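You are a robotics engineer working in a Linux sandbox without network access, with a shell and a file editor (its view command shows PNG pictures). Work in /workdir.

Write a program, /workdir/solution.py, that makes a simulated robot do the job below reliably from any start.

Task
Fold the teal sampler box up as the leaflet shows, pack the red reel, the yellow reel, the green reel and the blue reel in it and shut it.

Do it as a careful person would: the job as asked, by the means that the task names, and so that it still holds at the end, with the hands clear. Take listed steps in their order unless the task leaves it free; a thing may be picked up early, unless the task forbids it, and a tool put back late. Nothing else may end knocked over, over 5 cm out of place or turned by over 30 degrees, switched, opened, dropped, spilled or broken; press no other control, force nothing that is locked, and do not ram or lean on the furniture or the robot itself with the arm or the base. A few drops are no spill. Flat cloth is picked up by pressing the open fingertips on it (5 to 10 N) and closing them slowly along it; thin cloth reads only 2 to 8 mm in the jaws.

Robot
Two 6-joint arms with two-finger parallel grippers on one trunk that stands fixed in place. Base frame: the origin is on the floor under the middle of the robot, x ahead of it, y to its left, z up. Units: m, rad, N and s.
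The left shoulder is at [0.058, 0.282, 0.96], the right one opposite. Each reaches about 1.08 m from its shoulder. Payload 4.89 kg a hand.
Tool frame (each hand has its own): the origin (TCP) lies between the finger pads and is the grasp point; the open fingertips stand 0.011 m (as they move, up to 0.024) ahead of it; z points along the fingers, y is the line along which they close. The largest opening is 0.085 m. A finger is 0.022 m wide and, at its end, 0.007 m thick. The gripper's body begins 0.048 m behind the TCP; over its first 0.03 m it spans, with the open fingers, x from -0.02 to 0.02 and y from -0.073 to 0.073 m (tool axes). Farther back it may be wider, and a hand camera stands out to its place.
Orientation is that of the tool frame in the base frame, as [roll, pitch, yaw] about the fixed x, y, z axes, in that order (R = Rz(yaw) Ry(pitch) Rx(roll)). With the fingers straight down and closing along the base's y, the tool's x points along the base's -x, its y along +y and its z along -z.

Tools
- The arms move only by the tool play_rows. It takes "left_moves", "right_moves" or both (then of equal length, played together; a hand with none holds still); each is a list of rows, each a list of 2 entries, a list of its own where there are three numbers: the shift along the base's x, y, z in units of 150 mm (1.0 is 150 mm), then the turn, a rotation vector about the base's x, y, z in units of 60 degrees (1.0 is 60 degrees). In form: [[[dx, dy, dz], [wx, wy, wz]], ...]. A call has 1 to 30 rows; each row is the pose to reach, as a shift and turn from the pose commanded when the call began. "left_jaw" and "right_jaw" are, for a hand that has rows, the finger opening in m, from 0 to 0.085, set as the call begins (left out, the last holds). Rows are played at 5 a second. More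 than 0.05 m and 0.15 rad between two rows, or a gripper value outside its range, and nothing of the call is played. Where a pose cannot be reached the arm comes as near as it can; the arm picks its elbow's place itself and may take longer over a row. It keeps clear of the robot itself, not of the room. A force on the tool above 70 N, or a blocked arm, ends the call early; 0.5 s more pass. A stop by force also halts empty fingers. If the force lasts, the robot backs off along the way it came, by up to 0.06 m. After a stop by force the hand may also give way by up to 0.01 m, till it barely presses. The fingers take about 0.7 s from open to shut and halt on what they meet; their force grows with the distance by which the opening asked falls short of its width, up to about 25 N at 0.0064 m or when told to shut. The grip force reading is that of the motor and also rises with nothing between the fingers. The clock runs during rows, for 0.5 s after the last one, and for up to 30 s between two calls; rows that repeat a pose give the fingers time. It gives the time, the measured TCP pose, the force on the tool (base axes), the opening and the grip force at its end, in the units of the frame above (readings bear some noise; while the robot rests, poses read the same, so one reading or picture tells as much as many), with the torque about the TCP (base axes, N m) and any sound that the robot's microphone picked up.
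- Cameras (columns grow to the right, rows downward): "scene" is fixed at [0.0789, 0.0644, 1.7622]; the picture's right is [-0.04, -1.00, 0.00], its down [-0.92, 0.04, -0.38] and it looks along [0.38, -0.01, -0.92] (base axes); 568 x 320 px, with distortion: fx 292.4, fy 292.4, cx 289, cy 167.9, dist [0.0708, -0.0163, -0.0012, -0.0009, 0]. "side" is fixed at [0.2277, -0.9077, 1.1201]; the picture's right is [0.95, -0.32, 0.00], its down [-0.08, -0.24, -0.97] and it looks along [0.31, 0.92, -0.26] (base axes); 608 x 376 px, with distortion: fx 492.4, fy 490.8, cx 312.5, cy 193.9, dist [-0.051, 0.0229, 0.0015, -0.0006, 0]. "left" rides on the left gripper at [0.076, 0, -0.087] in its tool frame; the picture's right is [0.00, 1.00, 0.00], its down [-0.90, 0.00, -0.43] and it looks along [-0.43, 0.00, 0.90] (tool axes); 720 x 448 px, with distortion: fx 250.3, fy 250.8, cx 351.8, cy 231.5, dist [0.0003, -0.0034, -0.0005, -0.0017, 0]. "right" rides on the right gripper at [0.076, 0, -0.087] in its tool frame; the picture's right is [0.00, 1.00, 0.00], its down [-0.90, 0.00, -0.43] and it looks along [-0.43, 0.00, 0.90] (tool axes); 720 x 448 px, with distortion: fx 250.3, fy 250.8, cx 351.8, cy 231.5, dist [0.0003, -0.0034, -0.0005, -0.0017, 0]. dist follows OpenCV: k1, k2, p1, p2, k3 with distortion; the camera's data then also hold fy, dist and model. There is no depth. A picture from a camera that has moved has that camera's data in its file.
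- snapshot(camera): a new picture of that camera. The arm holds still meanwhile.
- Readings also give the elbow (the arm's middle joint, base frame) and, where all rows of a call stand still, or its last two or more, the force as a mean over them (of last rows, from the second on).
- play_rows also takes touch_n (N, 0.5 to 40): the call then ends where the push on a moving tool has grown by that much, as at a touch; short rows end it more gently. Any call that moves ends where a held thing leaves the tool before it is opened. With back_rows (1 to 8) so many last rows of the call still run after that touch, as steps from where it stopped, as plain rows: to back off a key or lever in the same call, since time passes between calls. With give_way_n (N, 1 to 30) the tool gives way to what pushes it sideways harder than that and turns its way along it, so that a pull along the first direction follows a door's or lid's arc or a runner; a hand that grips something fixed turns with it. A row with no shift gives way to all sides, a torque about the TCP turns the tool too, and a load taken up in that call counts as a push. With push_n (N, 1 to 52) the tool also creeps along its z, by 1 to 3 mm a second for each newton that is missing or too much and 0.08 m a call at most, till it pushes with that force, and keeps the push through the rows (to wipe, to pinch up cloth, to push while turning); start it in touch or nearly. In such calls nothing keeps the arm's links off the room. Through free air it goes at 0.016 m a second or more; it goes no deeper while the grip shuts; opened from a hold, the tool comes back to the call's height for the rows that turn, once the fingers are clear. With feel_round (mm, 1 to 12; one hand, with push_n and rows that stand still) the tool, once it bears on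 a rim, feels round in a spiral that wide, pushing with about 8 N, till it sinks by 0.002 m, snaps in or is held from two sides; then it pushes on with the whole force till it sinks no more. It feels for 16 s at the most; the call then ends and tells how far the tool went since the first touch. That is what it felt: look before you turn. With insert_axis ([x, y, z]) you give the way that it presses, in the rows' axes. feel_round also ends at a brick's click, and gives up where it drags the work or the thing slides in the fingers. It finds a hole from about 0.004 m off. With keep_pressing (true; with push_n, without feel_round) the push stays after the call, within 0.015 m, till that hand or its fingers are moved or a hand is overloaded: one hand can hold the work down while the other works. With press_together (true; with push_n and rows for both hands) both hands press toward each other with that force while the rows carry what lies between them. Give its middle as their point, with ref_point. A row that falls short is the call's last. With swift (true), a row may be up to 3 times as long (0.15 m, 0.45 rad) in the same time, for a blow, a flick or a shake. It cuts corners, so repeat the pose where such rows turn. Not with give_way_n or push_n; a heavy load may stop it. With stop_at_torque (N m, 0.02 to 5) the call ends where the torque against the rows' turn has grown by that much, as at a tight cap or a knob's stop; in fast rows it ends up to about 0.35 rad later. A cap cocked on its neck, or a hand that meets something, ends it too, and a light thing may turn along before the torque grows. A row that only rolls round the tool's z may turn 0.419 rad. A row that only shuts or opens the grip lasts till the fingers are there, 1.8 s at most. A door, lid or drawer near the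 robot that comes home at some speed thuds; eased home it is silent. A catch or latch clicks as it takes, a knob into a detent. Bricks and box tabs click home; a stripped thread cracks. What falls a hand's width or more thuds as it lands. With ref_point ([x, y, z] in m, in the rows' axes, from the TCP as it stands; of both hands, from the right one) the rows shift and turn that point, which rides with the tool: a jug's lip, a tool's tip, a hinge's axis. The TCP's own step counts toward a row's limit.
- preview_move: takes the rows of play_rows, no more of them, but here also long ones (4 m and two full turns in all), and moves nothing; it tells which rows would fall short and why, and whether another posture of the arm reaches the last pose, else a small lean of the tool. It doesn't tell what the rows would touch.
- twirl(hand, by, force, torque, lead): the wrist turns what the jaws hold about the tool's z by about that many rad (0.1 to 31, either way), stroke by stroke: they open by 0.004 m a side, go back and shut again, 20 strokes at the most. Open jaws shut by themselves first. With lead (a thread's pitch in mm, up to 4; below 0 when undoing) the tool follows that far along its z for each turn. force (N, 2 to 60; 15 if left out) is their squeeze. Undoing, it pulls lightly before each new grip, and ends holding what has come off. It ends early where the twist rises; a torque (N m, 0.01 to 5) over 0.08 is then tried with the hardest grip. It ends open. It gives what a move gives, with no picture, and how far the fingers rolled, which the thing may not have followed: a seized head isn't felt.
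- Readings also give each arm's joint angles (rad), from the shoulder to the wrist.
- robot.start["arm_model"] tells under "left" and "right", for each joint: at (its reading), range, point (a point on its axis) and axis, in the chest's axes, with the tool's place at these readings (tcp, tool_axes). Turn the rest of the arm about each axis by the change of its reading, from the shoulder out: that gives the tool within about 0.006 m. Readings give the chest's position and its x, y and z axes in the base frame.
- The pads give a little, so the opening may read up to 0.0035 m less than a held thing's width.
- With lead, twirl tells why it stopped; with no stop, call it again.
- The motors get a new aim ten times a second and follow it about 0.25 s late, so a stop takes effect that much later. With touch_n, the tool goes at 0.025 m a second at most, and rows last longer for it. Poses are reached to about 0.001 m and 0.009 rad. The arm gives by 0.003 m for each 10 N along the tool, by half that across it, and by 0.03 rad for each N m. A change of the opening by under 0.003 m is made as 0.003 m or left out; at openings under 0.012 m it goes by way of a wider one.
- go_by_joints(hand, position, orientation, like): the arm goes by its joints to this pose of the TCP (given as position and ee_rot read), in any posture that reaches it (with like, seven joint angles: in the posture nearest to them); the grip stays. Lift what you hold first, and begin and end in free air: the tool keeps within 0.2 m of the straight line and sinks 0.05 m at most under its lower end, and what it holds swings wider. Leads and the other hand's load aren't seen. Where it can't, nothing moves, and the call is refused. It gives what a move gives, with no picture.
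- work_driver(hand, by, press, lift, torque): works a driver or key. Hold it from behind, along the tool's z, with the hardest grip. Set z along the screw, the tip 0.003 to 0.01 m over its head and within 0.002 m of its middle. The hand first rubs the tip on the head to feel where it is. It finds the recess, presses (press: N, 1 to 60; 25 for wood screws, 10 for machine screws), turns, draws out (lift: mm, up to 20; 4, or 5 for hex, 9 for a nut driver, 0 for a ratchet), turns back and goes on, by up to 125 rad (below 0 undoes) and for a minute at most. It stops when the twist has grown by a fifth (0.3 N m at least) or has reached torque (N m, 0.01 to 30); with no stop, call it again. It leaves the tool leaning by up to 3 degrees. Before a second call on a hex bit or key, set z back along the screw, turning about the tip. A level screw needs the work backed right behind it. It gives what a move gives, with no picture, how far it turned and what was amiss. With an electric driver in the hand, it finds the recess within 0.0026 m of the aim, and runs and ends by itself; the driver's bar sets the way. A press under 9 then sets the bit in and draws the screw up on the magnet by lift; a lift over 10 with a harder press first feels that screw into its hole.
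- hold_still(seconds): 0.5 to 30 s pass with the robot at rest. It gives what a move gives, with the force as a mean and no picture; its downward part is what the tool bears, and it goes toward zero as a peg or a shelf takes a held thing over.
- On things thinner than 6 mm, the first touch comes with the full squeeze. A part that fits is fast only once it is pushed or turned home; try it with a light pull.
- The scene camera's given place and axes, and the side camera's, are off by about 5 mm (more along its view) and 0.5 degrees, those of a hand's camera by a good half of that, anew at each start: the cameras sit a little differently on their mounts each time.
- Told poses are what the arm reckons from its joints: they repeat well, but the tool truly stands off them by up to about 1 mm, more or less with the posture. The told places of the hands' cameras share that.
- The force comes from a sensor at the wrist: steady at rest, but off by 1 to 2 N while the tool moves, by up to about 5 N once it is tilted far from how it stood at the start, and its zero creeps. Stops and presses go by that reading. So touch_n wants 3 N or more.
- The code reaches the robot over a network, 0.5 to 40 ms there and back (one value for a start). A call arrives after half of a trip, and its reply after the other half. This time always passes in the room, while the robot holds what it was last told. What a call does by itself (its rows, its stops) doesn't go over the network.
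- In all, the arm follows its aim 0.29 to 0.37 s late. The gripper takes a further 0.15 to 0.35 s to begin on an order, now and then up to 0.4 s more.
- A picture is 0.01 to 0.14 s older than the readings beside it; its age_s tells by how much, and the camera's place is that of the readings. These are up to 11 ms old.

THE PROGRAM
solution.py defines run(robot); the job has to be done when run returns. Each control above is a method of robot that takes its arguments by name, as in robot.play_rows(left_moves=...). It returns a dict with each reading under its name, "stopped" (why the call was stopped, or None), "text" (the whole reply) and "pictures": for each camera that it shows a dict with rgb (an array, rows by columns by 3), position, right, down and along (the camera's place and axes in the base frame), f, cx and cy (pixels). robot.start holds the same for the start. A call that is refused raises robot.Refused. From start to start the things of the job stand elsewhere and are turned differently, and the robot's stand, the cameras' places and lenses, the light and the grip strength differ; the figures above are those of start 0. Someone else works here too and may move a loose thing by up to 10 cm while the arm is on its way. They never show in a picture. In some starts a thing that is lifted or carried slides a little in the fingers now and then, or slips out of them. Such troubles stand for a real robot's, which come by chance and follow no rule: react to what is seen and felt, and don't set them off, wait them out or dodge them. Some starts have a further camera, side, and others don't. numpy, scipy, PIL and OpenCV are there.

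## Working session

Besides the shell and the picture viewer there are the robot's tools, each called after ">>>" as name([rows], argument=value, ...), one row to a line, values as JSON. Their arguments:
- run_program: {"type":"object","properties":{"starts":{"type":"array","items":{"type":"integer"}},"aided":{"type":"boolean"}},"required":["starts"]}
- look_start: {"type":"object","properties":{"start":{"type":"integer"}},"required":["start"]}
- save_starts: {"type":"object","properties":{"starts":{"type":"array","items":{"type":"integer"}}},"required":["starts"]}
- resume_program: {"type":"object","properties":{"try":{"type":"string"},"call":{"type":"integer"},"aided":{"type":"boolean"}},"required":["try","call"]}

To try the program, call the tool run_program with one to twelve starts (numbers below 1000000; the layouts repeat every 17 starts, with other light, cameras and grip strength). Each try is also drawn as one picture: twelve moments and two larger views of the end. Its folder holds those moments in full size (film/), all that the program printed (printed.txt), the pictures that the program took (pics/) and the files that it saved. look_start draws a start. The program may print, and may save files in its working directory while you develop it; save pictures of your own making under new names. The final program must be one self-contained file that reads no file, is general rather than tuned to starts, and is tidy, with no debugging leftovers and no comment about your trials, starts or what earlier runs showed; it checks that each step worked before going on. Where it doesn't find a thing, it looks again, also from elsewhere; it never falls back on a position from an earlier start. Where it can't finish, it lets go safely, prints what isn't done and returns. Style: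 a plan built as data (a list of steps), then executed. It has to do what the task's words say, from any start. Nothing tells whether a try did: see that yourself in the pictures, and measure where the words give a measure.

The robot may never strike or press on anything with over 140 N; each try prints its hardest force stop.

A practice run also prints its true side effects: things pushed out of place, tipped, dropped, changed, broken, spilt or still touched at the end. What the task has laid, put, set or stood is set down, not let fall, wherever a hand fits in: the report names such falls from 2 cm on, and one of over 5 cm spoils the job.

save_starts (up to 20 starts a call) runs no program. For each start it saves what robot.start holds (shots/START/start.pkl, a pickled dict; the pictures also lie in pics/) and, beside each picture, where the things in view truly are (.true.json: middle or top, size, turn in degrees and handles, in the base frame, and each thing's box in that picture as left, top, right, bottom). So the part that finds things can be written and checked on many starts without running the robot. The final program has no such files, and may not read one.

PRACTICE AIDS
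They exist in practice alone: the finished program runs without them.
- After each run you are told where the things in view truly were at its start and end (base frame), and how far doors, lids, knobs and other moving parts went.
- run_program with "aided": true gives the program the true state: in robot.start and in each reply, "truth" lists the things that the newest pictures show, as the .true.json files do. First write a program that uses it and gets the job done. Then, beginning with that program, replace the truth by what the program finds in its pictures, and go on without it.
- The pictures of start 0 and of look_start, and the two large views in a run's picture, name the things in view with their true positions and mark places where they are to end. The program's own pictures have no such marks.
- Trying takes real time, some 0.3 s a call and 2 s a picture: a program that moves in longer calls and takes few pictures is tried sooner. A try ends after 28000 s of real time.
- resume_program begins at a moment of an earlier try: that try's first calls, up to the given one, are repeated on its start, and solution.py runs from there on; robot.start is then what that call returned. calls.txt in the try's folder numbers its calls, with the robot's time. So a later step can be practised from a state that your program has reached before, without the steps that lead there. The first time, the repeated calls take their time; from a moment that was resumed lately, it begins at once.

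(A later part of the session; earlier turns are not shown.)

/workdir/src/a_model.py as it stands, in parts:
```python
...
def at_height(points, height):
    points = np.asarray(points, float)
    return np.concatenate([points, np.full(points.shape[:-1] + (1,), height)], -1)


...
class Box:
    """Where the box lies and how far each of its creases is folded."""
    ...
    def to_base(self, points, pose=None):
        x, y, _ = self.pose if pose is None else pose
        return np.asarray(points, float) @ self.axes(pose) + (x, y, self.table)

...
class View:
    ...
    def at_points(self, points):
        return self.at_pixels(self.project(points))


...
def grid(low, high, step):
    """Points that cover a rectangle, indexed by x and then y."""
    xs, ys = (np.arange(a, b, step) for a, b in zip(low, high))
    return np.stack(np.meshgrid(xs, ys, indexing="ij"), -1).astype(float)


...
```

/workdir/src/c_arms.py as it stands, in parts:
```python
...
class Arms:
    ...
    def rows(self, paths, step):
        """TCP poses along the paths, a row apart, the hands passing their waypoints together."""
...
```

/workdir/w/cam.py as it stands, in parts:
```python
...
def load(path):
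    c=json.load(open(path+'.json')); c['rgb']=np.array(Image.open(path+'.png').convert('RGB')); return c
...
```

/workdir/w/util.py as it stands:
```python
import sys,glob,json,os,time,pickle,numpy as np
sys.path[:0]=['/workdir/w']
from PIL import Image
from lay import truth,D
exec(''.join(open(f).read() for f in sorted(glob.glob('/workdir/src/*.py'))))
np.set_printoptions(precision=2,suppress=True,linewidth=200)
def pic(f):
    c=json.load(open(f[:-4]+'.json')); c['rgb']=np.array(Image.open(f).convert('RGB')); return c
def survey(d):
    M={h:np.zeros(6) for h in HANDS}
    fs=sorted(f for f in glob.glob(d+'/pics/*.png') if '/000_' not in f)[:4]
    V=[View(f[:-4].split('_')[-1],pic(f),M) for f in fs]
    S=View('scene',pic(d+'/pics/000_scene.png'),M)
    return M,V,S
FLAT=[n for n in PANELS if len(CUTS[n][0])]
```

```bash
cd /workdir && cat w/lib0.py w/lib1.py w/e6.py w/lib2.py w/show.py
```

```text
import numpy as np, json
from scipy.spatial.transform import Rotation as Rot, Slerp
np.set_printoptions(precision=1,suppress=True,linewidth=200)
HANDS=('left','right')
def unit(v): v=np.array(v,float); return v/np.linalg.norm(v)
def tipz(jaw):
    s=(jaw*500-5.3)/57.15
    return 0.024-0.05715*(1-np.sqrt(1-s*s))
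def ori(cam,lean=(0,0)):
    """cam: heading (deg, box frame) of the tool's x; lean: degrees by which the wrist leans toward u, v"""
    a=np.radians(cam); x=np.array([np.cos(a),np.sin(a),0]); z=np.array([0,0,-1.])
    R=Rot.from_matrix(np.stack([x,np.cross(z,x),z],1))
    return Rot.from_rotvec(np.radians([-lean[1],lean[0],0]))*R
class Rig:
    def __init__(s,robot):
        s.robot=robot; s.r=robot.start; s.ang={}; s.n=0
        s.cmd={h:s.meas(h) for h in HANDS}
        s.jaw={h:(0 if s.r[h+'_opening']<0.004 else min(.085,s.r[h+'_opening'])) for h in HANDS}
        s.O=np.array([0.426,-0.1143,0.745]); s.B=Rot.from_euler('z',-88.4,degrees=True); s.box=None; s.things={}
        s.take(s.r)
    def meas(s,h): return np.array(s.r[h+'_position']),Rot.from_euler('xyz',s.r[h+'_ee_rot'])
    def take(s,r):
        if 'left_position' in r: s.r=r
        t=r.get('truth') or []
        if isinstance(t,dict): t=t['things']
        s.ang={}
        for x in t:
            s.things[x['name']]=x
            if x['name']=='teal sampler box': s.box=(x['centre'],x['yaw'],x['tilt'])
            elif x['name'].startswith('teal') and 'now' in x: s.ang[''.join(w[0] for w in x['name'].split()[3:])]=x['now']
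    def snap(s,c):
        r=s.robot.snapshot(camera=c); s.n+=1; s.take(r); print(s.n,'snap',c,s.angs()); return r
    def angs(s):
        old=s.__dict__.setdefault('old',{}); o={k:v for k,v in sorted(s.ang.items()) if abs(v-old.get(k,0))>0.6}; old.update(o)
        b='' if s.box==s.__dict__.get('oldbox') else ' box %s %g t%g'%s.box; s.oldbox=s.box
        return ' '.join('%s=%g'%kv for kv in o.items())+b
    def world(s,h,p,R):
        R=s.B*R; return s.O+s.B.apply(np.array(p,float)/1000)-R.apply([0,0,tipz(s.jaw[h])]),R
    def tip(s,h):
        p,R=s.meas(h); return s.B.inv().apply(p+R.apply([0,0,tipz(s.jaw[h])])-s.O)*1000
    def force(s,h): return s.B.inv().apply(s.r.get(h+'_mean force',s.r[h+'_contact_force']))
    def go(s,left=None,right=None,step=40,rest=0,lj=None,rj=None,say=None,**kw):
        paths={}
        for h,w,j in (('left',left,lj),('right',right,rj)):
            if w is None: continue
            if j is not None: s.jaw[h]=j; kw[h+'_jaw']=j
            if isinstance(w,tuple): w=[w]
            paths[h]=[s.cmd[h]]+[s.world(h,*q) for q in w]
        out={h:[] for h in paths}
        for i in range(max(len(p) for p in paths.values())-1):
            seg={h:(p[min(i,len(p)-1)],p[min(i+1,len(p)-1)]) for h,p in paths.items()}
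            n=int(max(max(np.linalg.norm(b[0]-a[0])*1000/step,(b[1]*a[1].inv()).magnitude()/0.13) for a,b in seg.values()))+1
            for h,(a,b) in seg.items():
                w=(b[1]*a[1].inv()).as_rotvec(); t=np.array([0,0,tipz(s.jaw[h])])
                pa=a[0]+a[1].apply(t); pb=b[0]+b[1].apply(t)
                for k in range(1,n+1):
                    R=Rot.from_rotvec(w*k/n)*a[1]; out[h].append((pa+(pb-pa)*k/n-R.apply(t),R))
        for h in out: out[h]+=[out[h][-1]]*rest
        N=len(next(iter(out.values())))
        for i in range(0,N,30):
            for h in out:
                p0,R0=s.cmd[h]
                kw[h+'_moves']=[[list((p-p0)/0.15),list((R*R0.inv()).as_rotvec()/(np.pi/3))] for p,R in out[h][i:i+30]]
                s.cmd[h]=out[h][i:i+30][-1]
            r=s.robot.play_rows(**kw); s.n+=1; s.take(r)
            extra=[l for l in r['text'].split('\n') if not l.startswith(('left_','right_','time_s','chest','left joints','right joints','stops so far'))]
            if extra: print('   >>',' | '.join(e.split('; the commanded')[0] for e in extra)[:300])
            if r['stopped'] or 'push_n' in kw:
                for h in (HANDS if r['stopped'] else out): s.cmd[h]=(s.meas(h)[0],s.cmd[h][1] if 'touch_n' in kw or 'push_n' in kw else s.meas(h)[1])
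            if r['stopped']: break
        if say: print(s.n,say,*['%s %s F%s'%(h[0],s.tip(h),s.force(h)) for h in out],s.angs())
        return r
def fixbox(g):
    c,y,_=g.box; g.O=np.array([c[0],c[1],0.745]); g.B=Rot.from_euler('z',y,degrees=True)
def mv(g,h,w,j=None,**k): return g.go(**{h:w,h[0]+'j':j},**k)
def cs(t): return np.cos(np.radians(t)),np.sin(np.radians(t))
def hold(g,h,u,v,jaw=0.06,lean=15):
    s=1 if h=='right' else -1; R=ori(90-90*s,(lean*s,0)); z=3+11*cs(lean)[1]
    mv(g,h,[((u,v,80),R)],j=jaw,rest=2); mv(g,h,((u,v,z+4),R),step=20); mv(g,h,((u,v,z-9),R),step=3,rest=2,say='hold')
def up(g,h,w=80):
    p=g.tip(h); q=((p[0],p[1],w),g.B.inv()*g.cmd[h][1])
    if mv(g,h,q,step=20)['stopped']: mv(g,h,q,step=20)
def side(g,h,wait):
    s=1 if h=='right' else -1; R=ori(90-90*s)
    P=lambda u,w:((s*u,0,w),R)
    def arc(t,r,dw=0): c,n=cs(t); return P(92.5+r*c+1.5*n,1.5+r*n-1.5*c+dw)
    mv(g,h,[P(142,80),P(142,6)],j=0,rest=1)
    mv(g,h,[P(141,-1),P(133.5,-1),P(133.5,-1)]+[arc(t,41,-.5) for t in range(5,46,5)],step=3,say='lift')
    mv(g,h,[P(135,34),P(143,20),P(141,3)],step=10,say='rest')
    mv(g,h,[P(133,3),arc(35,43,-15),arc(50,44,-15),arc(70,45,-14),arc(90,33),arc(110,35),arc(133,36)],step=5,rest=wait*5,say='over')
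    mv(g,h,[arc(110,37),arc(90,38),P(110,42),P(110,80)],step=10,say='free')
def ear(g,h,e,top,wait=1):
    s=1 if h=='right' else -1; R=ori(90-90*s)
    def arc(t,r=36,w=27):
        c,n=cs(t); d=np.array([-n,c]); m=np.array([c,n])
        p=np.array([86,68.5])+r*d+1.5*m+np.array([11*np.clip(c*3,-1,1),7*np.clip(n*3,-1,1)])
        return ((s*p[0],e*p[1],w),R)
    mv(g,h,[((s*115,e*104,80),R),((s*115,e*104,27),R)],step=25)
    mv(g,h,[arc(t) for t in range(0,91,15)],step=8,say='ear90')
    mv(g,h,[arc(t) for t in np.linspace(105,top,5)],step=8,rest=5*wait,say='ear')
    p=arc(top-25)[0]
    mv(g,h,[(p,R),((p[0]-s*5,p[1],80),R)],step=15,say='free')
def sg(h): return 1 if h=='right' else -1
def other(h): return 'left' if h=='right' else 'right'
def HR(h,lean=15,lv=0): return ori(90-90*sg(h),(lean*sg(h),lv))
def side(g,h,first):
    s=sg(h); R=HR(h,0); o=other(h); H=lambda w,u=25:((-s*u,0,w),HR(o))
    P=lambda u,w:((s*u,0,w),R)
    def arc(t,r,dw=0): c,n=cs(t); return P(92.5+r*c+1.5*n,1.5+r*n-1.5*c+dw)
    g.go(**{h:[P(141,70),P(141,3)],o:[H(70),H(9)]},lj=0,rj=0,step=35)
    mv(g,h,P(141,-3),step=1,touch_n=4); z=g.tip(h)[2]
    mv(g,o,H(-6),step=3)
    mv(g,h,[P(133.5,z),P(133.5,z)]+[arc(t,41,-.5) for t in range(5,46,5)],step=4,say='lift')
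    mv(g,h,[P(135,30),P(142,18),P(141,3)],step=12,say='rest')
    mv(g,h,[P(133,3),arc(35,43,-15),arc(50,44,-15),arc(70,45,-14),arc(90,33),arc(110,35),arc(130,39),P(56,27),P(48,22)],step=7,say='over')
    g.take(g.robot.hold_still(seconds=6)); g.n+=1; print(g.angs())
    mv(g,h,[P(60,35),P(80,55),P(80,70)],step=12,say='free'); fixbox(g)
def ear(g,h,e,top):
    s=sg(h); R=HR(h,0)
    def arc(t,r=38,w=8):
        c,n=cs(t); d=np.array([-n,c]); m=np.array([c,n])
        p=np.array([82,68.5])+r*d+1.5*m+np.array([11*np.clip(c*3,-1,1),7*np.clip(n*3,-1,1)])
        return ((s*p[0],e*p[1],w),R)
    mv(g,h,[((s*125,e*100,65),R),((s*125,e*100,8),R)],step=35)
    mv(g,h,[arc(t) for t in np.linspace(0,top,12)],step=14,rest=2,say='ear')
    p=arc(top-30)[0]
    mv(g,h,[(p,R),((p[0]-s*5,p[1],65),R)],step=25,say='free')
def square(g,h):
    s=sg(h); R=HR(h,0); P=lambda u,w:((s*u,0,w),R)
    mv(g,h,[P(120,65),P(120,30),P(105,30),P(92,32),P(92,32),P(110,32),P(110,65)],step=35,say='square')
def front(g):
    R=ori(0); L=HR('left',20)
    P=lambda v,w,l=0:((12,-v,w),ori(0,(0,l)))
    g.go(right=[((100,-150,70),R),P(176,70),P(176,3)],step=35)
    g.go(right=[P(176,-3)],step=1,touch_n=4)
    z=g.tip('right')[2]; p=g.tip('left'); g.go(left=((p[0],p[1],-6),L),step=4,say='push')
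    def arc(t,r): c,n=cs(t); return P(120+6.5+r*c+1.5*n,1.5+r*n-1.5*c-.5)
    g.go(right=[P(167,z),P(167,z)]+[arc(t,40) for t in range(5,61,5)],step=4,say='lift')
    g.go(right=[arc(50,42),arc(40,43),arc(30,44),arc(25,50),P(176,8),P(175,3)],step=10,say='off')
    def arc2(a,b,dw=7): 
        c,n=cs(a); c2,n2=cs(a+b); return P(71.5+6.5+48*c+45*c2+1.5*n2,1.5+48*n+45*n2-dw)
    g.go(right=[arc2(a,b) for a,b in ((0,25),(5,40),(12,50),(20,55),(35,55),(60,40),(90,15))],step=8,say='up')
    fixbox(g)
    for p in ([(50,78)],[(38,66)],[(30,50)],[(31,38,5)],[(36,28,10)],[(45,20,20)],[(52,17,25)],[(57,16,25)],[(60,16,25)]): g.go(right=[P(*q) for q in p],step=6,say='roll %s'%p)
    g.snap('side')
    g.go(right=[P(40,20,25),P(35,80,0)],step=15,say='free')
    g.snap('side')
def run(robot):
    g=Rig(robot)
    g.snap('right'); fixbox(g)
    P=lambda v,w,l=0,m=0:((30,-v,w),ori(0,(m,l)))
    g.go(right=[P(*q) for q in [(38,66),(30,50),(31,38,5,5),(37,29,10,10),(43,20,15,10),(44,10,15,10)]],step=10,say='roll')
    g.go(right=P(44,3,15,10),step=3,say='floor')
    L=HR('left',12); Q=lambda v,w:((-35,-v,w),L)
    up(g,'left',70)
    g.go(left=[Q(63,70),Q(63,70),Q(63,70),Q(63,9)],lj=0.04,step=25,say='straddle')
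    r=g.go(left=[Q(68.5,9)],lj=0,step=2,rest=5,say='pinch'); print(r['left_opening'],r['left_grip_force'])
    g.snap('side')
    g.go(right=[P(35,30,15,10),P(40,60,0,10),P(64,58,0,10),P(64,52,0,10)],step=20,say='over')
    for w in (46,43,40): r=g.go(right=P(64,w,0,10),step=2,rest=1,say='press'); print(r['left_opening'])
    g.go(right=P(64,80,0,10),step=20,say='up')
    g.go(left=[Q(68.5,9)],lj=0.03,rest=4,say='open')
    g.go(left=[Q(68.5,80)],step=25,say='up')
    g.snap('side')
def flat(g,h,hinge,out,L,half,R,hp,HRR,top,wait):
    o=other(h); hinge=np.array(hinge,float); out=np.array(out,float)
    P=lambda x,w:((*(hinge+out*(x+half)),w),R)
    H=lambda w:((*hp,w),HRR)
    def arc(t,r,dw=0): c,n=cs(t); return P(r*c+1.5*n,1.5+r*n-1.5*c+dw)
    g.go(**{h:[P(L+3.5,70),P(L+3.5,3)],o:[H(70),H(9)]},lj=0,rj=0,step=35)
    mv(g,h,P(L+3.5,-3),step=1,touch_n=4); z=g.tip(h)[2]
    mv(g,o,H(-6),step=3,say='hold')
    mv(g,h,[P(L-4,z),P(L-4,z)]+[arc(t,L-4,-.5) for t in range(5,51,5)],step=4,say='lift')
    mv(g,h,[P(L-3,L*.66),P(L+4.5,L*.4),P(L+3.5,2)],step=12,say='rest')
    d=L/3
    mv(g,h,[P(L-4.5,2),arc(35,L-2,-d),arc(50,L-1,-d),arc(70,L,-d),arc(90,L-10)]+[arc(t,L-8) for t in np.linspace(90,top,5)[1:]],step=7,rest=wait*5,say='over')
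    mv(g,h,[arc(top-20,L-6),arc(top-50,L+5),P(L*cs(top-50)[0],70)],step=12,say='free'); fixbox(g)
def lidpt(a,b,s,d):
    """point s along the lid, d inward of it; back wall angle a, lid hinge angle b"""
    c,n=cs(a); c2,n2=cs(a+b)
    return 71.5+45.3*c+s*c2-d*n2, 1.5+45.3*n+s*n2+d*c2
def raise_lid(g):
    def W(a,b,lean,dz=0):
        v,w=lidpt(a,b,80,24); c,n=cs(lean)
        return ((77,v+10*n,w-10*c+dz),ori(-90,(0,-lean)))
    g.go(right=[W(0,0,0,55),W(0,0,0,55),W(0,0,0)],rj=0.05,step=25,say='straddle')
    r=g.go(right=[W(0,0,0)],rj=0,say='pinch'); print(r['right_opening'],r['time_s'])
    r=g.go(right=[W(q,0,q*.5) for q in range(10,91,10)],step=25,say='lift')
    g.go(right=[W(q,0,45) for q in (80,70,60)],step=25,say='back')
    g.go(right=[W(60,0,45)],rj=0.04,say='open')
    p,R=W(60,0,45)
    g.go(right=[((p[0],p[1]-45,p[2]+45),R),((40,140,220),ori(-90)),((10,240,190),ori(-90))],say='off')
    up(g,'left',70)
    L=ori(-90,(-15,-18))
    g.go(left=[((-35,-71,80),L),((-35,-71,52),L)],right=((15,240,150),ori(-90)),rj=0)
    g.go(left=[((-35,-71,42),L)],step=3,say='hold')
def shut(g):
    R=ori(0,(15,5))
    def C(a,b):
        if a+b<=90: v,w=lidpt(a,b,135,-1.5); w-=27
        else: v,w=lidpt(a,b,100,-1.5)
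        return ((35,v+8,w),R)
    g.go(right=[((35,250,150),R),((35,250,85),R)],say='behind')
    g.go(right=[C(*x) for x in [(40,6),(50,8),(60,8),(70,8),(82,8),(90,10),(90,20),(90,30),(90,40),(90,50),(90,57)]],step=25,say='push')
    for b in (65,70,75,80):
        g.go(right=[C(90,b)],step=10,say='push %s'%b)
    g.snap('side')
    L=ori(-90,(-15,-18)); g.go(left=[((-35,-72,50),L),((-35,-85,55),L),((-50,-100,90),L)],step=10)
    for b in (85,90,93):
        g.go(right=[C(90,b)],step=10,say='push %s'%b)
    for i in range(3):
        g.take(g.robot.hold_still(seconds=3)); print(g.force('right'),g.r['right_mean force'])
    for w in (48,52,60,80,120): g.go(right=[((35,-20,w),R)],step=20,rest=3,say='off')
    g.snap('side')
def repress(g,h,hinge,out,L,half,R,hp,HRR,top,wait):
    o=other(h); hinge=np.array(hinge,float); out=np.array(out,float)
    P=lambda x,w:((*(hinge+out*(x+half)),w),R)
    H=lambda w:((*hp,w),HRR)
    def arc(t,r,dw=0): c,n=cs(t); return P(r*c+1.5*n,1.5+r*n-1.5*c+dw)
    g.go(**{h:[P(L,70),P(L,15)],o:[H(70),H(9)]},lj=0,rj=0,step=35)
    mv(g,o,H(-3),step=4)
    mv(g,h,[arc(70,L,-12),arc(90,L-10)]+[arc(t,L-8) for t in np.linspace(90,top,5)[1:]],step=10,rest=wait*5,say='over')
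    g.go(**{h:[arc(top-20,L-6),arc(top-50,L+5),P(L*cs(top-50)[0],70)],o:[H(-3),H(-3),H(70)]},step=20,say='free'); fixbox(g)
import sys, glob, os, numpy as np, cv2
from PIL import Image
# show.py RUN [cols] [width] names...   (RUN: number or 'last'); names: substrings of picture files
run=sys.argv[1]
d=sorted(glob.glob('runs/*'),key=lambda p:int(os.path.basename(p).split('_')[0]))[-1] if run=='last' else glob.glob('runs/%03d_*'%int(run))[0]
cols=int(sys.argv[2]); W=int(sys.argv[3]); names=sys.argv[4:]
fs=sorted(f for f in glob.glob(d+'/pics/*.png') if not os.path.basename(f).startswith('000'))
if names: fs=[f for n in names for f in sorted(glob.glob(d+'/pics/*.png')+glob.glob(d+'/*.png')+glob.glob(d+'/film/*.png')) if n in f[len(d):] and ('000_' in n or '/000_' not in f)]
ims=[]
for f in fs:
    im=np.array(Image.open(f).convert('RGB'))
    if 'side' in f and os.environ.get('CROP'):
        a=list(map(int,os.environ['CROP'].split(','))); im=im[a[1]:a[3],a[0]:a[2]]
    if f.endswith(('_left.png','_right.png')): im=im[::-1,::-1]
    im=cv2.resize(im,(W,int(W*448/720)),interpolation=cv2.INTER_CUBIC if W>im.shape[1] else cv2.INTER_AREA)
    im=(255*(im/255)**0.75).astype(np.uint8)
    cv2.putText(im,os.path.basename(f)[:-4],(4,16),0,0.55,(255,255,0),2); ims.append(im)
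while len(ims)%cols: ims.append(np.zeros_like(ims[0]))
Image.fromarray(np.vstack([np.hstack(ims[i:i+cols]) for i in range(0,len(ims),cols)])).save('w/a.png'); print(d,len(fs))
```

```bash
cd /workdir && cat w/lay.py w/t2.py w/t3.py w/t4.py w/e5.py w/e12.py w/e13.py w/e14.py; ls runs; cat runs/027*/calls.txt | head -150
```

```text
import json,glob,numpy as np,cv2
from PIL import Image
def truth(n):
    T={}
    for f in glob.glob(f'/workdir/shots/{n}/pics/*.true.json'):
        for t in json.load(open(f))['things']:
            T[(t['name'],tuple(t.get('centre',t.get('top'))))]=t
    return list(T.values())
half=[(0,-165),(28,-165),(28,-168),(60,-168),(60,-165),(75.5,-165),(78.5,-123),(82,-116.8),(82,-71),(84,-71),(84,-126),(114,-126),(124.5,-107),(124.5,-68.5),(126.5,-68.5),(126.5,68.5),(124.5,68.5),(124.5,101),(114,120),(84,120),(84,71),(81.5,71),(81.5,116.8),(77,117),(77,121),(89,126),(100,136),(113,162),(113,230),(77,241),(77,250),(71,250),(60,286),(0,286)]
OUT=np.array(half+[(-u,v) for u,v in half[::-1]],float)
D=[(0,0),(15,15),(15,10),(0,15),(0,0),(0,10),(10,5),(0,0),(0,5),(15,15),(15,15),(5,5),(0,5),(5,5),(0,5),(10,0),(5,5)]
if __name__=='__main__':
    tiles=[]
    for n in range(17):
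        T=truth(n); im=np.full((400,330,3),255,np.uint8)
        px=lambda p:np.round(np.stack([(0.3-np.asarray(p)[...,1])*450,(0.98-np.asarray(p)[...,0])*450],-1)).astype(np.int32)
        def rect(c,s,yaw):
            a=np.radians(yaw); R=np.array([[np.cos(a),-np.sin(a)],[np.sin(a),np.cos(a)]]); return np.array(c[:2])+np.array([[1,1],[1,-1],[-1,-1],[-1,1]])*np.array(s[:2])/2@R.T
        lf=[t for t in T if t['name']=='sampler box leaflet']; 
        d=np.array(D[n])/100
        cv2.polylines(im,[px(rect(np.array([0.808,-0.083])+d,[.17,.42],0))],1,(0,0,0),2)
        cv2.fillPoly(im,[px(np.array([[.205,-.31],[.89,-.31],[.89,1],[.205,1]])+d)],(235,220,190))
        cv2.fillPoly(im,[px(np.array([[0,-1],[.17,-1],[.17,1],[0,1]]))],(60,60,60))
        for t in T:
            nm=t['name']
            if nm=='teal sampler box':
                a=np.radians(t['yaw']); R=np.array([[np.cos(a),-np.sin(a)],[np.sin(a),np.cos(a)]]); cv2.fillPoly(im,[px(np.array(t['centre'][:2])+OUT/1000@R.T)],(0,130,120)); b=t
            elif 'reel' in nm: cv2.circle(im,tuple(map(int,px(np.array(t['centre'][:2])))),10,dict(r=(220,0,0),y=(220,200,0),g=(0,160,0),b=(0,0,220))[nm[0]],-1)
            elif 'size' in t and 'centre' in t and 'teal' not in nm: cv2.polylines(im,[px(rect(t['centre'],t['size'],t['yaw']))],1,(90,60,20),1)
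        cv2.putText(im,'%d  %d'%(n,b['yaw']),(5,20),0,0.7,(0,0,0),2); im[:,-1]=0; tiles.append(im); print(n,d.round(3),b['centre'],b['yaw'],sorted({t['name'] for t in T if 'teal' not in t['name'] and 'reel' not in t['name']}) if n<2 else '')
    tiles.append(tiles[0]*0)
    Image.fromarray(np.vstack([np.hstack(tiles[i:i+6]) for i in (0,6,12)])).save('/workdir/w/a.png')
from util import *
acc=[]
for n in (2,7,9,12,13,14):
    M,V,S=survey(f'runs/028_start{n}'); t=time.time()
    sc0,b0=search_blank([S],range(600,901,50))
    sc,b=search_blank(V,range(660,841,12)); h0=b.table
    k=fit_box(b,V,[x for x in FLAT if x not in('front wall','back wall')],(14,8,4,2,1),True,True)
    T=[x for x in truth(n) if x['name']=='teal sampler box'][0]
    print(n,b0.table,'%.2f'%sc,h0,k,(b.pose-[T['centre'][0]*1000,T['centre'][1]*1000,(T['yaw']+90)%360]),'%.1f'%b.table,M['left'],M['right'],'%.1fs'%(time.time()-t))
    G=at_height(grid((-140,-180),(140,300),0.25),3)
    for v in V[2:]:
        im=v.at_points(b.to_base(G)); 
        if (b.from_base(v.place)[0]<0): im=im[::-1]
        acc.append(im[560:])
acc=np.array(acc); wt=(acc.max(-1,keepdims=True)>30); im=((acc*wt).sum(0)/np.maximum(wt.sum(0),1)).astype(np.uint8).copy()
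for p in PANELS.values():
    for c in p.cuts:
        for q in c: cv2.circle(im,(int((q[1]+180)*4),int(q[0]*4)),2,(255,0,0),-1)
Image.fromarray(im).save('w/a.png')
from util import *
R={}; fits={}
for n in (2,7,9,12,13,14):
    M,V,S=survey(f'runs/028_start{n}')
    sc,b=search_blank(V,[745])
    k=fit_box(b,V,[x for x in FLAT if x not in('front wall','back wall')],(14,6,2,1),True,False)
    fits[n]=(b.pose,M)
    T=[x for x in truth(n) if x['name']=='teal sampler box'][0]
    print(n,b.from_base(np.array(T['centre'])*1000)[:2],k)
    for v in V:
        for nm in FLAT:
            p,px,nr=match_edges(b,v,[nm],3.5)
            for q,a,c in zip(p,px,nr):
                i=np.argmin(np.linalg.norm(CUTS[nm][0]-q[:2],axis=1)); o=at_height(CUTS[nm][1][i],0)
                p0=v.project(b.to_base(q)); d=(a-p0)@c/((v.project(b.to_base(q+o))-p0)@c)
                R.setdefault(nm.replace('left ','').replace('right ',''),{}).setdefault(i,[]).append(d)
pickle.dump(fits,open('w/fits.pkl','wb'))
for nm,r in R.items(): print(nm,' '.join('%.1f'%np.median(r[i]) for i in sorted(r)))
from util import *
fits=pickle.load(open('w/fits.pkl','rb'))
for n in fits:
    M,V,S=survey(f'runs/028_start{n}'); M.update(fits[n][1]); b=Box(*fits[n][0],745); t=time.time()
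    mid=b.to_base((0,59,0))[:2]
    tops=find_reel_tops(V,777,mid-(330,300),mid+(330,400))
    T={x['name']:np.array(x['centre'][:2])*1000 for x in truth(n) if 'reel' in x['name']}
    print(n,len(tops),'%.1fs'%(time.time()-t),end=' | ')
    for p in tops:
        sh=thread_shares(V,p,777); c=max(sh,key=sh.get); nm=min(T,key=lambda k:np.linalg.norm(T[k]-p))
        if sh[c]>0.05 or np.linalg.norm(T[nm]-p)<10: print(c[0],'%.2f'%sh[c],nm[0],(p-T[nm]).round(1),end='; ')
    print()
def sg(h): return 1 if h=='right' else -1
def other(h): return 'left' if h=='right' else 'right'
def HR(h,lean=15,lv=0): return ori(90-90*sg(h),(lean*sg(h),lv))
def side(g,h,first):
    s=sg(h); R=HR(h,0); o=other(h); H=lambda w,u=25:((-s*u,0,w),HR(o))
    P=lambda u,w:((s*u,0,w),R)
    def arc(t,r,dw=0): c,n=cs(t); return P(92.5+r*c+1.5*n,1.5+r*n-1.5*c+dw)
    g.go(**{h:[P(141,70),P(141,3)],o:[H(70),H(9)]},lj=0,rj=0,step=35)
    mv(g,h,P(141,-3),step=1,touch_n=4); z=g.tip(h)[2]
    mv(g,o,H(-6),step=3)
    mv(g,h,[P(133.5,z),P(133.5,z)]+[arc(t,41,-.5) for t in range(5,46,5)],step=4,say='lift')
    mv(g,h,[P(135,30),P(142,18),P(141,3)],step=12,say='rest')
    mv(g,h,[P(133,3),arc(35,43,-15),arc(50,44,-15),arc(70,45,-14),arc(90,33),arc(110,35),arc(130,39),P(56,27),P(48,22)],step=7,say='over')
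    g.take(g.robot.hold_still(seconds=6)); g.n+=1; print(g.angs())
    mv(g,h,[P(60,35),P(80,55),P(80,70)],step=12,say='free'); fixbox(g)
def ear(g,h,e,top):
    s=sg(h); R=HR(h,0)
    def arc(t,r=38,w=8):
        c,n=cs(t); d=np.array([-n,c]); m=np.array([c,n])
        p=np.array([82,68.5])+r*d+1.5*m+np.array([11*np.clip(c*3,-1,1),7*np.clip(n*3,-1,1)])
        return ((s*p[0],e*p[1],w),R)
    mv(g,h,[((s*125,e*100,65),R),((s*125,e*100,8),R)],step=35)
    mv(g,h,[arc(t) for t in np.linspace(0,top,12)],step=14,rest=2,say='ear')
    p=arc(top-30)[0]
    mv(g,h,[(p,R),((p[0]-s*5,p[1],65),R)],step=25,say='free')
def square(g,h):
    s=sg(h); R=HR(h,0); P=lambda u,w:((s*u,0,w),R)
    mv(g,h,[P(120,65),P(120,30),P(105,30),P(92,32),P(92,32),P(110,32),P(110,65)],step=35,say='square')
def front(g):
    R=ori(0); L=HR('left',20)
    P=lambda v,w,l=0:((12,-v,w),ori(0,(0,l)))
    g.go(right=[((100,-150,70),R),P(176,70),P(176,3)],step=35)
    g.go(right=[P(176,-3)],step=1,touch_n=4)
    z=g.tip('right')[2]; p=g.tip('left'); g.go(left=((p[0],p[1],-6),L),step=4,say='push')
    def arc(t,r): c,n=cs(t); return P(120+6.5+r*c+1.5*n,1.5+r*n-1.5*c-.5)
    g.go(right=[P(167,z),P(167,z)]+[arc(t,40) for t in range(5,61,5)],step=4,say='lift')
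    g.go(right=[arc(50,42),arc(40,43),arc(30,44),arc(25,50),P(176,8),P(175,3)],step=10,say='off')
    def arc2(a,b,dw=7): 
        c,n=cs(a); c2,n2=cs(a+b); return P(71.5+6.5+48*c+45*c2+1.5*n2,1.5+48*n+45*n2-dw)
    g.go(right=[arc2(a,b) for a,b in ((0,25),(5,40),(12,50),(20,55),(35,55),(60,40),(90,15))],step=8,say='up')
    fixbox(g)
    for p in ([(50,78)],[(38,66)],[(30,50)],[(31,38,5)],[(36,28,10)],[(45,20,20)],[(52,17,25)],[(57,16,25)],[(60,16,25)]): g.go(right=[P(*q) for q in p],step=6,say='roll %s'%p)
    g.snap('side')
    g.go(right=[P(40,20,25),P(35,80,0)],step=15,say='free')
    g.snap('side')
def run(robot):
    g=Rig(robot)
    g.go(left=((-25,0,140),HR('left')),right=((142,0,120),ori(0)),lj=0,rj=0)
    g.snap('left')
    side(g,'right',1); up(g,'left',70); side(g,'left',0)
    ear(g,'left',-1,158); ear(g,'left',1,166); square(g,'left')
    up(g,'right',70); fixbox(g)
    L=HR('left',20)
    g.go(left=[((-42,25,70),L),((-42,25,10),L)],right=((125,-100,70),ori(0))); g.go(left=((-42,25,0),L),step=3)
    ear(g,'right',-1,158); ear(g,'right',1,166); square(g,'right')
    front(g)
def run(robot):
    g=Rig(robot)
    g.go(left=[((-35,-70,90),HR('left')),((-60,150,200),HR('left'))],right=[((30,-60,90),ori(0)),((0,0,70),ori(0))],lj=0)
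    g.snap('left'); fixbox(g)
    g.go(right=((0,0,8),ori(0)),step=30); g.go(right=((0,0,-5),ori(0)),step=3,say='press')
    g.go(right=((20,-35,-5),ori(0)),step=12,say='drag');g.go(right=((40,-70,-5),ori(0)),step=5,say='drag'); g.go(right=((40,-70,70),ori(0)),step=30,say='up'); fixbox(g)
    flat(g,'right',(77,195),(1,0),36,11,ori(0),(-25,195),HR('left'),166,0)
    up(g,'left',70)
    flat(g,'left',(-77,195),(-1,0),36,11,ori(180),(25,195),HR('right'),166,0)
    up(g,'right',70)
    g.go(right=((60,280,70),ori(0,(10,0))))
    flat(g,'right',(8,250),(0,1),36,5.5,ori(0),(-5,145),HR('left',20,-12),105,0)
    up(g,'left',70)
    L=HR('left',20,-10)
    g.go(left=[((-15,10,70),L),((-15,10,9),L)])
    g.go(left=((-15,10,-4),L),step=3,say='hold')
    raise_lid(g); shut(g)
def run(robot):
    g=Rig(robot)
    g.go(left=[((-60,150,200),HR('left'))],lj=0)
    g.snap('left'); fixbox(g)
    repress(g,'right',(77,195),(1,0),36,11,ori(0),(-25,195),HR('left'),174,2)
    repress(g,'left',(-77,195),(-1,0),36,11,ori(180),(25,195),HR('right'),174,2)
    g.go(right=((60,280,70),ori(0,(10,0))))
    repress(g,'right',(8,250),(0,1),36,5.5,ori(0),(-5,145),HR('left',20,-12),160,0)
    L=HR('left',20,-10)
    g.go(left=[((-15,10,70),L),((-15,10,9),L)])
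    g.go(left=((-15,10,-4),L),step=3,say='hold')
    raise_lid(g); shut(g)
def run(robot):
    g=Rig(robot)
    g.snap('side'); fixbox(g)
    R=ori(0,(15,5))
    for w in (60,56,53,50,48,46):
        r=g.go(right=[((35,-20,w),R)],step=6,say='push')
        g.go(right=[((35,-20,66),R)],step=10,rest=3,say='off')
    print(r['text'])
    g.go(right=[((35,-20,110),R)],step=20)
    for i in range(3):
        g.take(g.robot.hold_still(seconds=10)); print(g.ang)
002_start0
003_start0
004_start0
005_start0
006_start0
007_start0
008_start0
009_start0
010_start0
011_start0
012_start0
013_start0
014_start0
015_start0
016_start0
017_start0
018_start0
019_start0
020_start0
021_start0
022_start0
023_start0
024_start0
025_start0
026_start0
027_start0
028_start12
028_start13
028_start14
028_start2
028_start7
028_start9
1 3.3 s play_rows
2 3.3 s snapshot
3 5.0 s play_rows
4 6.8 s play_rows
5 8.4 s play_rows
6 11.4 s play_rows
7 13.3 s play_rows
8 17.9 s play_rows
9 24.5 s hold_still
10 26.5 s play_rows
11 28.0 s play_rows
12 29.9 s play_rows
13 31.8 s play_rows
14 33.6 s play_rows
15 36.7 s play_rows
16 38.5 s play_rows
17 43.2 s play_rows
18 49.7 s hold_still
19 51.7 s play_rows
20 53.6 s play_rows
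21 57.4 s play_rows
22 58.9 s play_rows
23 61.1 s play_rows
24 65.2 s play_rows
25 66.6 s play_rows
26 69.4 s play_rows
27 70.9 s play_rows
28 72.7 s play_rows
29 74.2 s play_rows
30 75.4 s play_rows
31 79.2 s play_rows
32 80.7 s play_rows
33 82.9 s play_rows
34 87.0 s play_rows
35 88.6 s play_rows
36 91.2 s play_rows
37 93.9 s play_rows
38 95.5 s play_rows
39 97.0 s play_rows
40 100.8 s play_rows
41 102.9 s play_rows
42 107.7 s play_rows
43 109.2 s play_rows
44 109.2 s snapshot
45 112.5 s play_rows
46 113.7 s play_rows
47 115.2 s play_rows
48 117.6 s play_rows
49 119.9 s play_rows
50 119.9 s snapshot
51 122.2 s play_rows
52 123.8 s play_rows
53 125.1 s play_rows
54 126.3 s play_rows
55 127.4 s play_rows
56 129.8 s play_rows
57 131.1 s play_rows
58 131.1 s snapshot
59 133.6 s play_rows
60 133.6 s snapshot
61 134.8 s play_rows
62 136.5 s play_rows
63 137.9 s play_rows
64 140.4 s play_rows
65 141.6 s play_rows
66 144.3 s play_rows
67 146.0 s play_rows
68 147.7 s play_rows
69 150.9 s play_rows
70 152.4 s play_rows
71 156.4 s play_rows
72 159.2 s play_rows
73 160.6 s play_rows
74 163.1 s play_rows
75 165.0 s play_rows
76 166.7 s play_rows
77 169.9 s play_rows
78 171.3 s play_rows
79 175.4 s play_rows
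80 178.1 s play_rows
81 179.6 s play_rows
82 180.8 s play_rows
83 182.7 s play_rows
84 184.7 s play_rows
85 186.3 s play_rows
86 189.6 s play_rows
87 191.1 s play_rows
88 194.3 s play_rows
89 196.3 s play_rows
90 197.8 s play_rows
91 199.4 s play_rows
92 199.5 s snapshot
93 202.4 s play_rows
94 203.9 s play_rows
95 209.1 s play_rows
96 211.2 s play_rows
97 212.8 s play_rows
98 214.3 s play_rows
99 219.5 s play_rows
100 221.6 s play_rows
101 222.8 s play_rows
102 224.7 s play_rows
103 226.1 s play_rows
104 228.6 s play_rows
105 230.6 s play_rows
106 232.4 s play_rows
107 234.1 s play_rows
108 238.2 s play_rows
109 239.6 s play_rows
110 242.1 s play_rows
111 243.3 s play_rows
112 244.8 s play_rows
113 248.0 s play_rows
114 249.5 s play_rows
115 252.7 s play_rows
116 254.2 s play_rows
117 257.8 s play_rows
118 261.9 s play_rows
119 262.9 s play_rows
120 263.8 s play_rows
121 264.6 s play_rows
122 265.4 s play_rows
123 265.5 s snapshot
124 267.7 s play_rows
125 267.8 s snapshot
126 268.9 s play_rows
127 270.3 s play_rows
128 271.3 s play_rows
129 272.8 s play_rows
130 274.2 s play_rows
131 275.8 s play_rows
132 277.1 s play_rows
133 278.7 s play_rows
134 280.0 s play_rows
135 281.6 s play_rows
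136 283.1 s play_rows
137 284.7 s play_rows
138 285.9 s play_rows
139 296.5 s hold_still
140 307.0 s hold_still
141 317.5 s hold_still
```

View /workdir/start0/pics/000_scene.png

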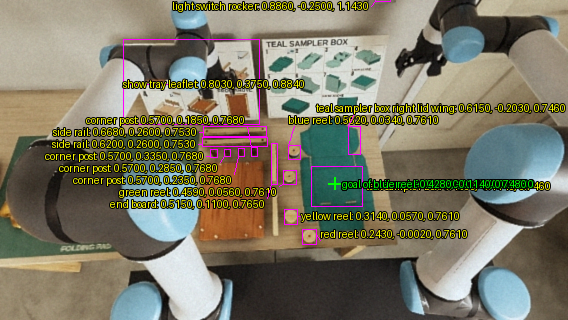

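View /workdir/start0/pics/000_side.png

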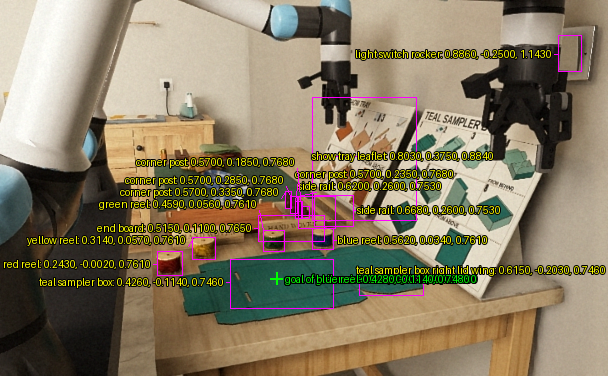

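```bash
cd /workdir && python3 w/lay.py
```

```text
0 [0. 0.] [0.426, -0.114, 0.746] -88.0 ['corner post', 'end board', 'light switch rocker', 'show tray leaflet', 'side rail']
1 [0.15 0.15] [0.546, -0.007, 0.746] -96.0 ['corner post', 'end board', 'show tray', 'side rail']
2 [0.15 0.1 ] [0.567, -0.058, 0.746] -103.0 
3 [0.   0.15] [0.421, 0.0, 0.746] -90.0 
4 [0. 0.] [0.381, -0.18, 0.746] -101.0 
5 [0.  0.1] [0.406, -0.078, 0.746] -97.0 
6 [0.1  0.05] [0.453, -0.126, 0.746] -99.0 
7 [0. 0.] [0.526, -0.167, 0.746] 70.0 
8 [0.   0.05] [0.368, -0.108, 0.746] -86.0 
9 [0.15 0.15] [0.548, -0.012, 0.746] -120.0 
10 [0.15 0.15] [0.535, -0.027, 0.746] -97.0 
11 [0.05 0.05] [0.457, -0.102, 0.746] -87.0 
12 [0.   0.05] [0.344, -0.108, 0.746] -102.0 
13 [0.05 0.05] [0.446, -0.078, 0.746] -107.0 
14 [0.   0.05] [0.426, -0.18, 0.746] -106.0 
15 [0.1 0. ] [0.543, -0.143, 0.746] -120.0 
16 [0.05 0.05] [0.47, -0.077, 0.746] -83.0 
```

View /workdir/w/a.png

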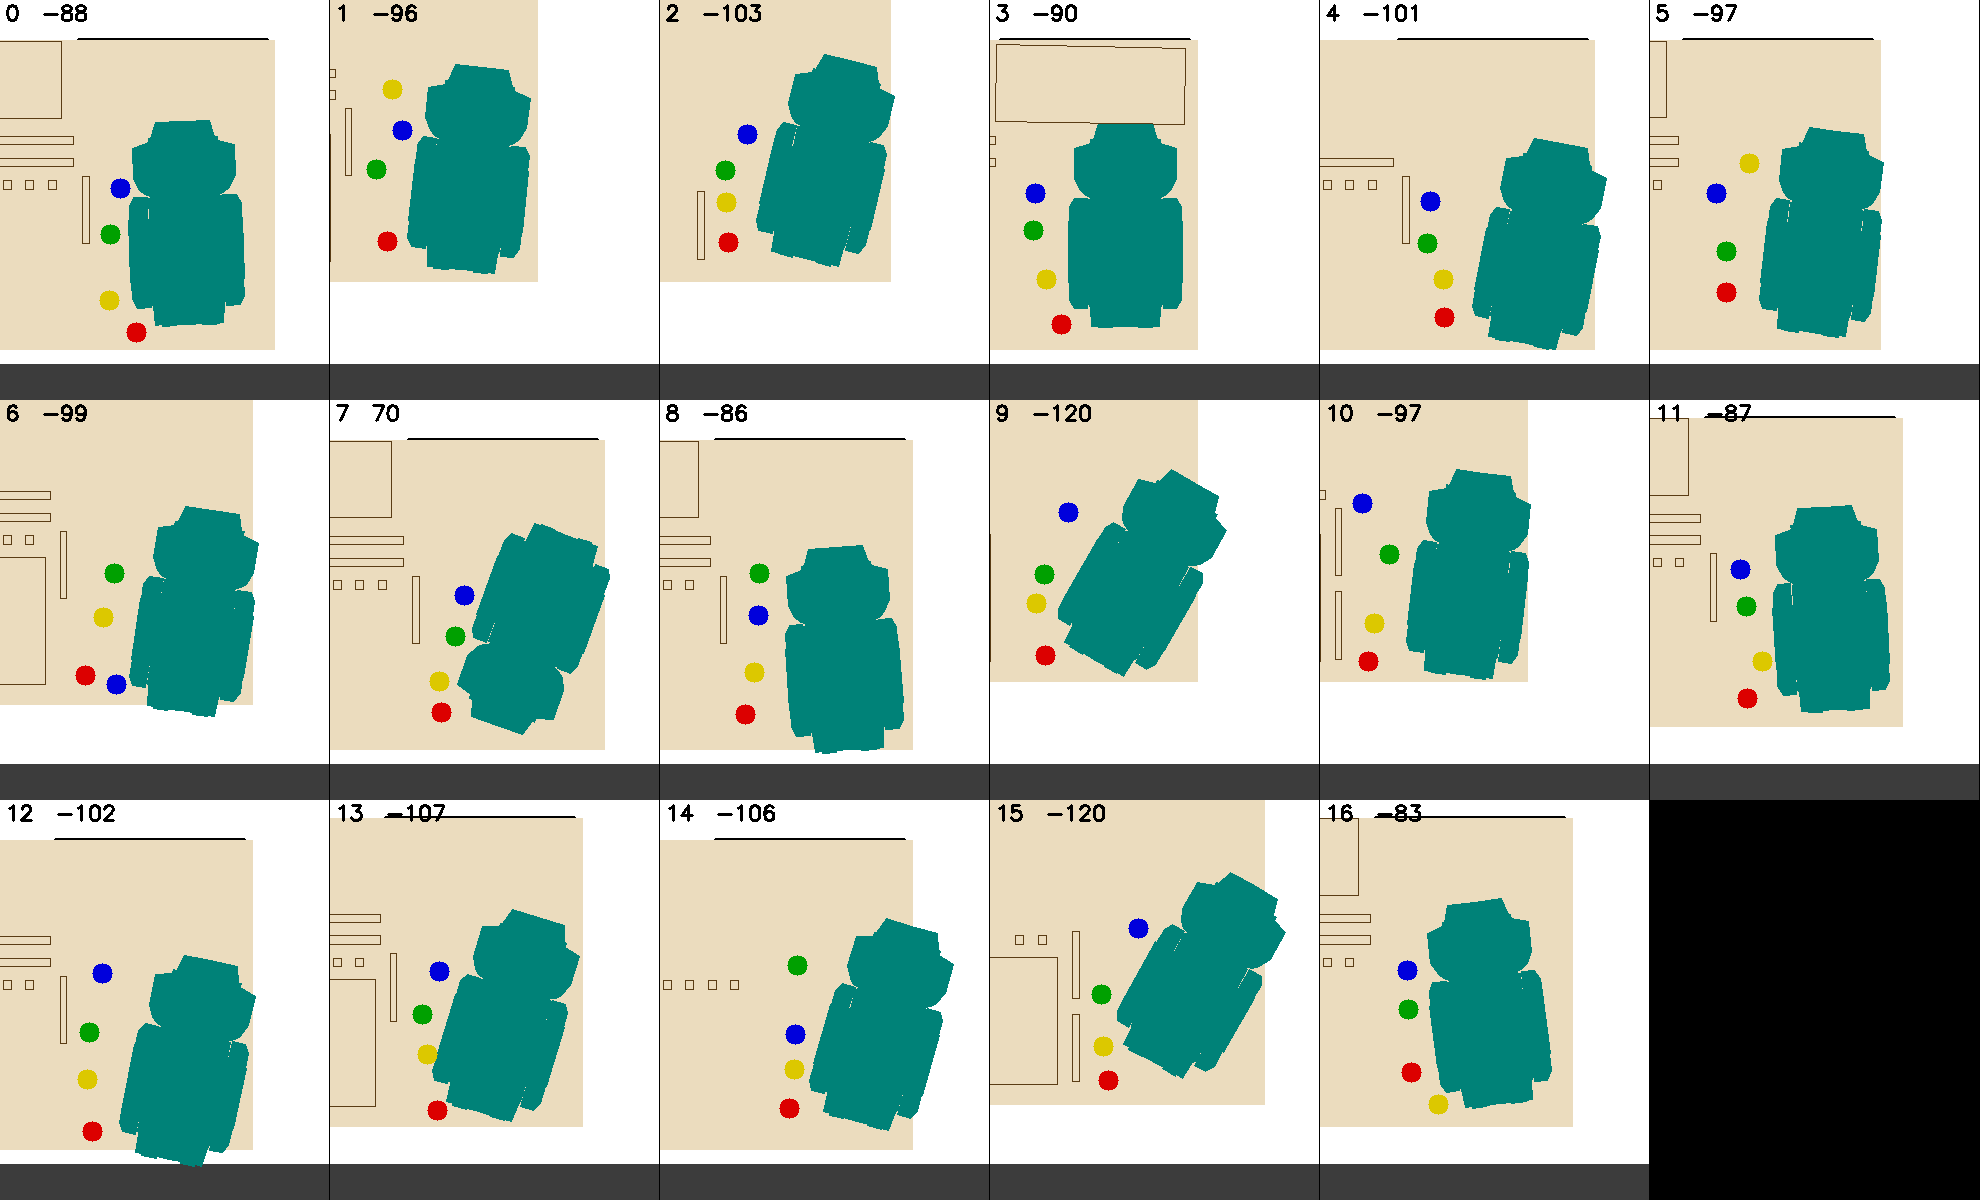

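```bash
cd /workdir && cat > w/t5.py <<'E'
from util import *
fits=pickle.load(open('w/fits.pkl','rb')); rows=[]
for n in fits:
    M,V,S=survey(f'runs/028_start{n}'); M.update(fits[n][1]); b=Box(*fits[n][0],745)
    mid=b.to_base((0,59,0))[:2]
    G=at_height(grid(mid-(400,300),mid+(400,350),2.5),745)
    rows.append(np.vstack([v.at_points(G)[::-1,::-1] for v in V+[S]]))
Image.fromarray(np.hstack(rows).astype(np.uint8)).save('w/a.png')
E
PYTHONPATH=w python3 w/t5.py
```

```text
Traceback (most recent call last):
  File "/workdir/w/t5.py", line 1, in <module>
    from util import *
  File "/workdir/w/util.py", line 4, in <module>
    from lay import truth,D
  File "/workdir/w/lay.py", line 1, in <module>
    import json,glob,numpy as np,cv2
ModuleNotFoundError: No module named 'cv2'
```

```bash
cd /workdir && python3 w/t5.py && echo ok
```

```text
ok
```

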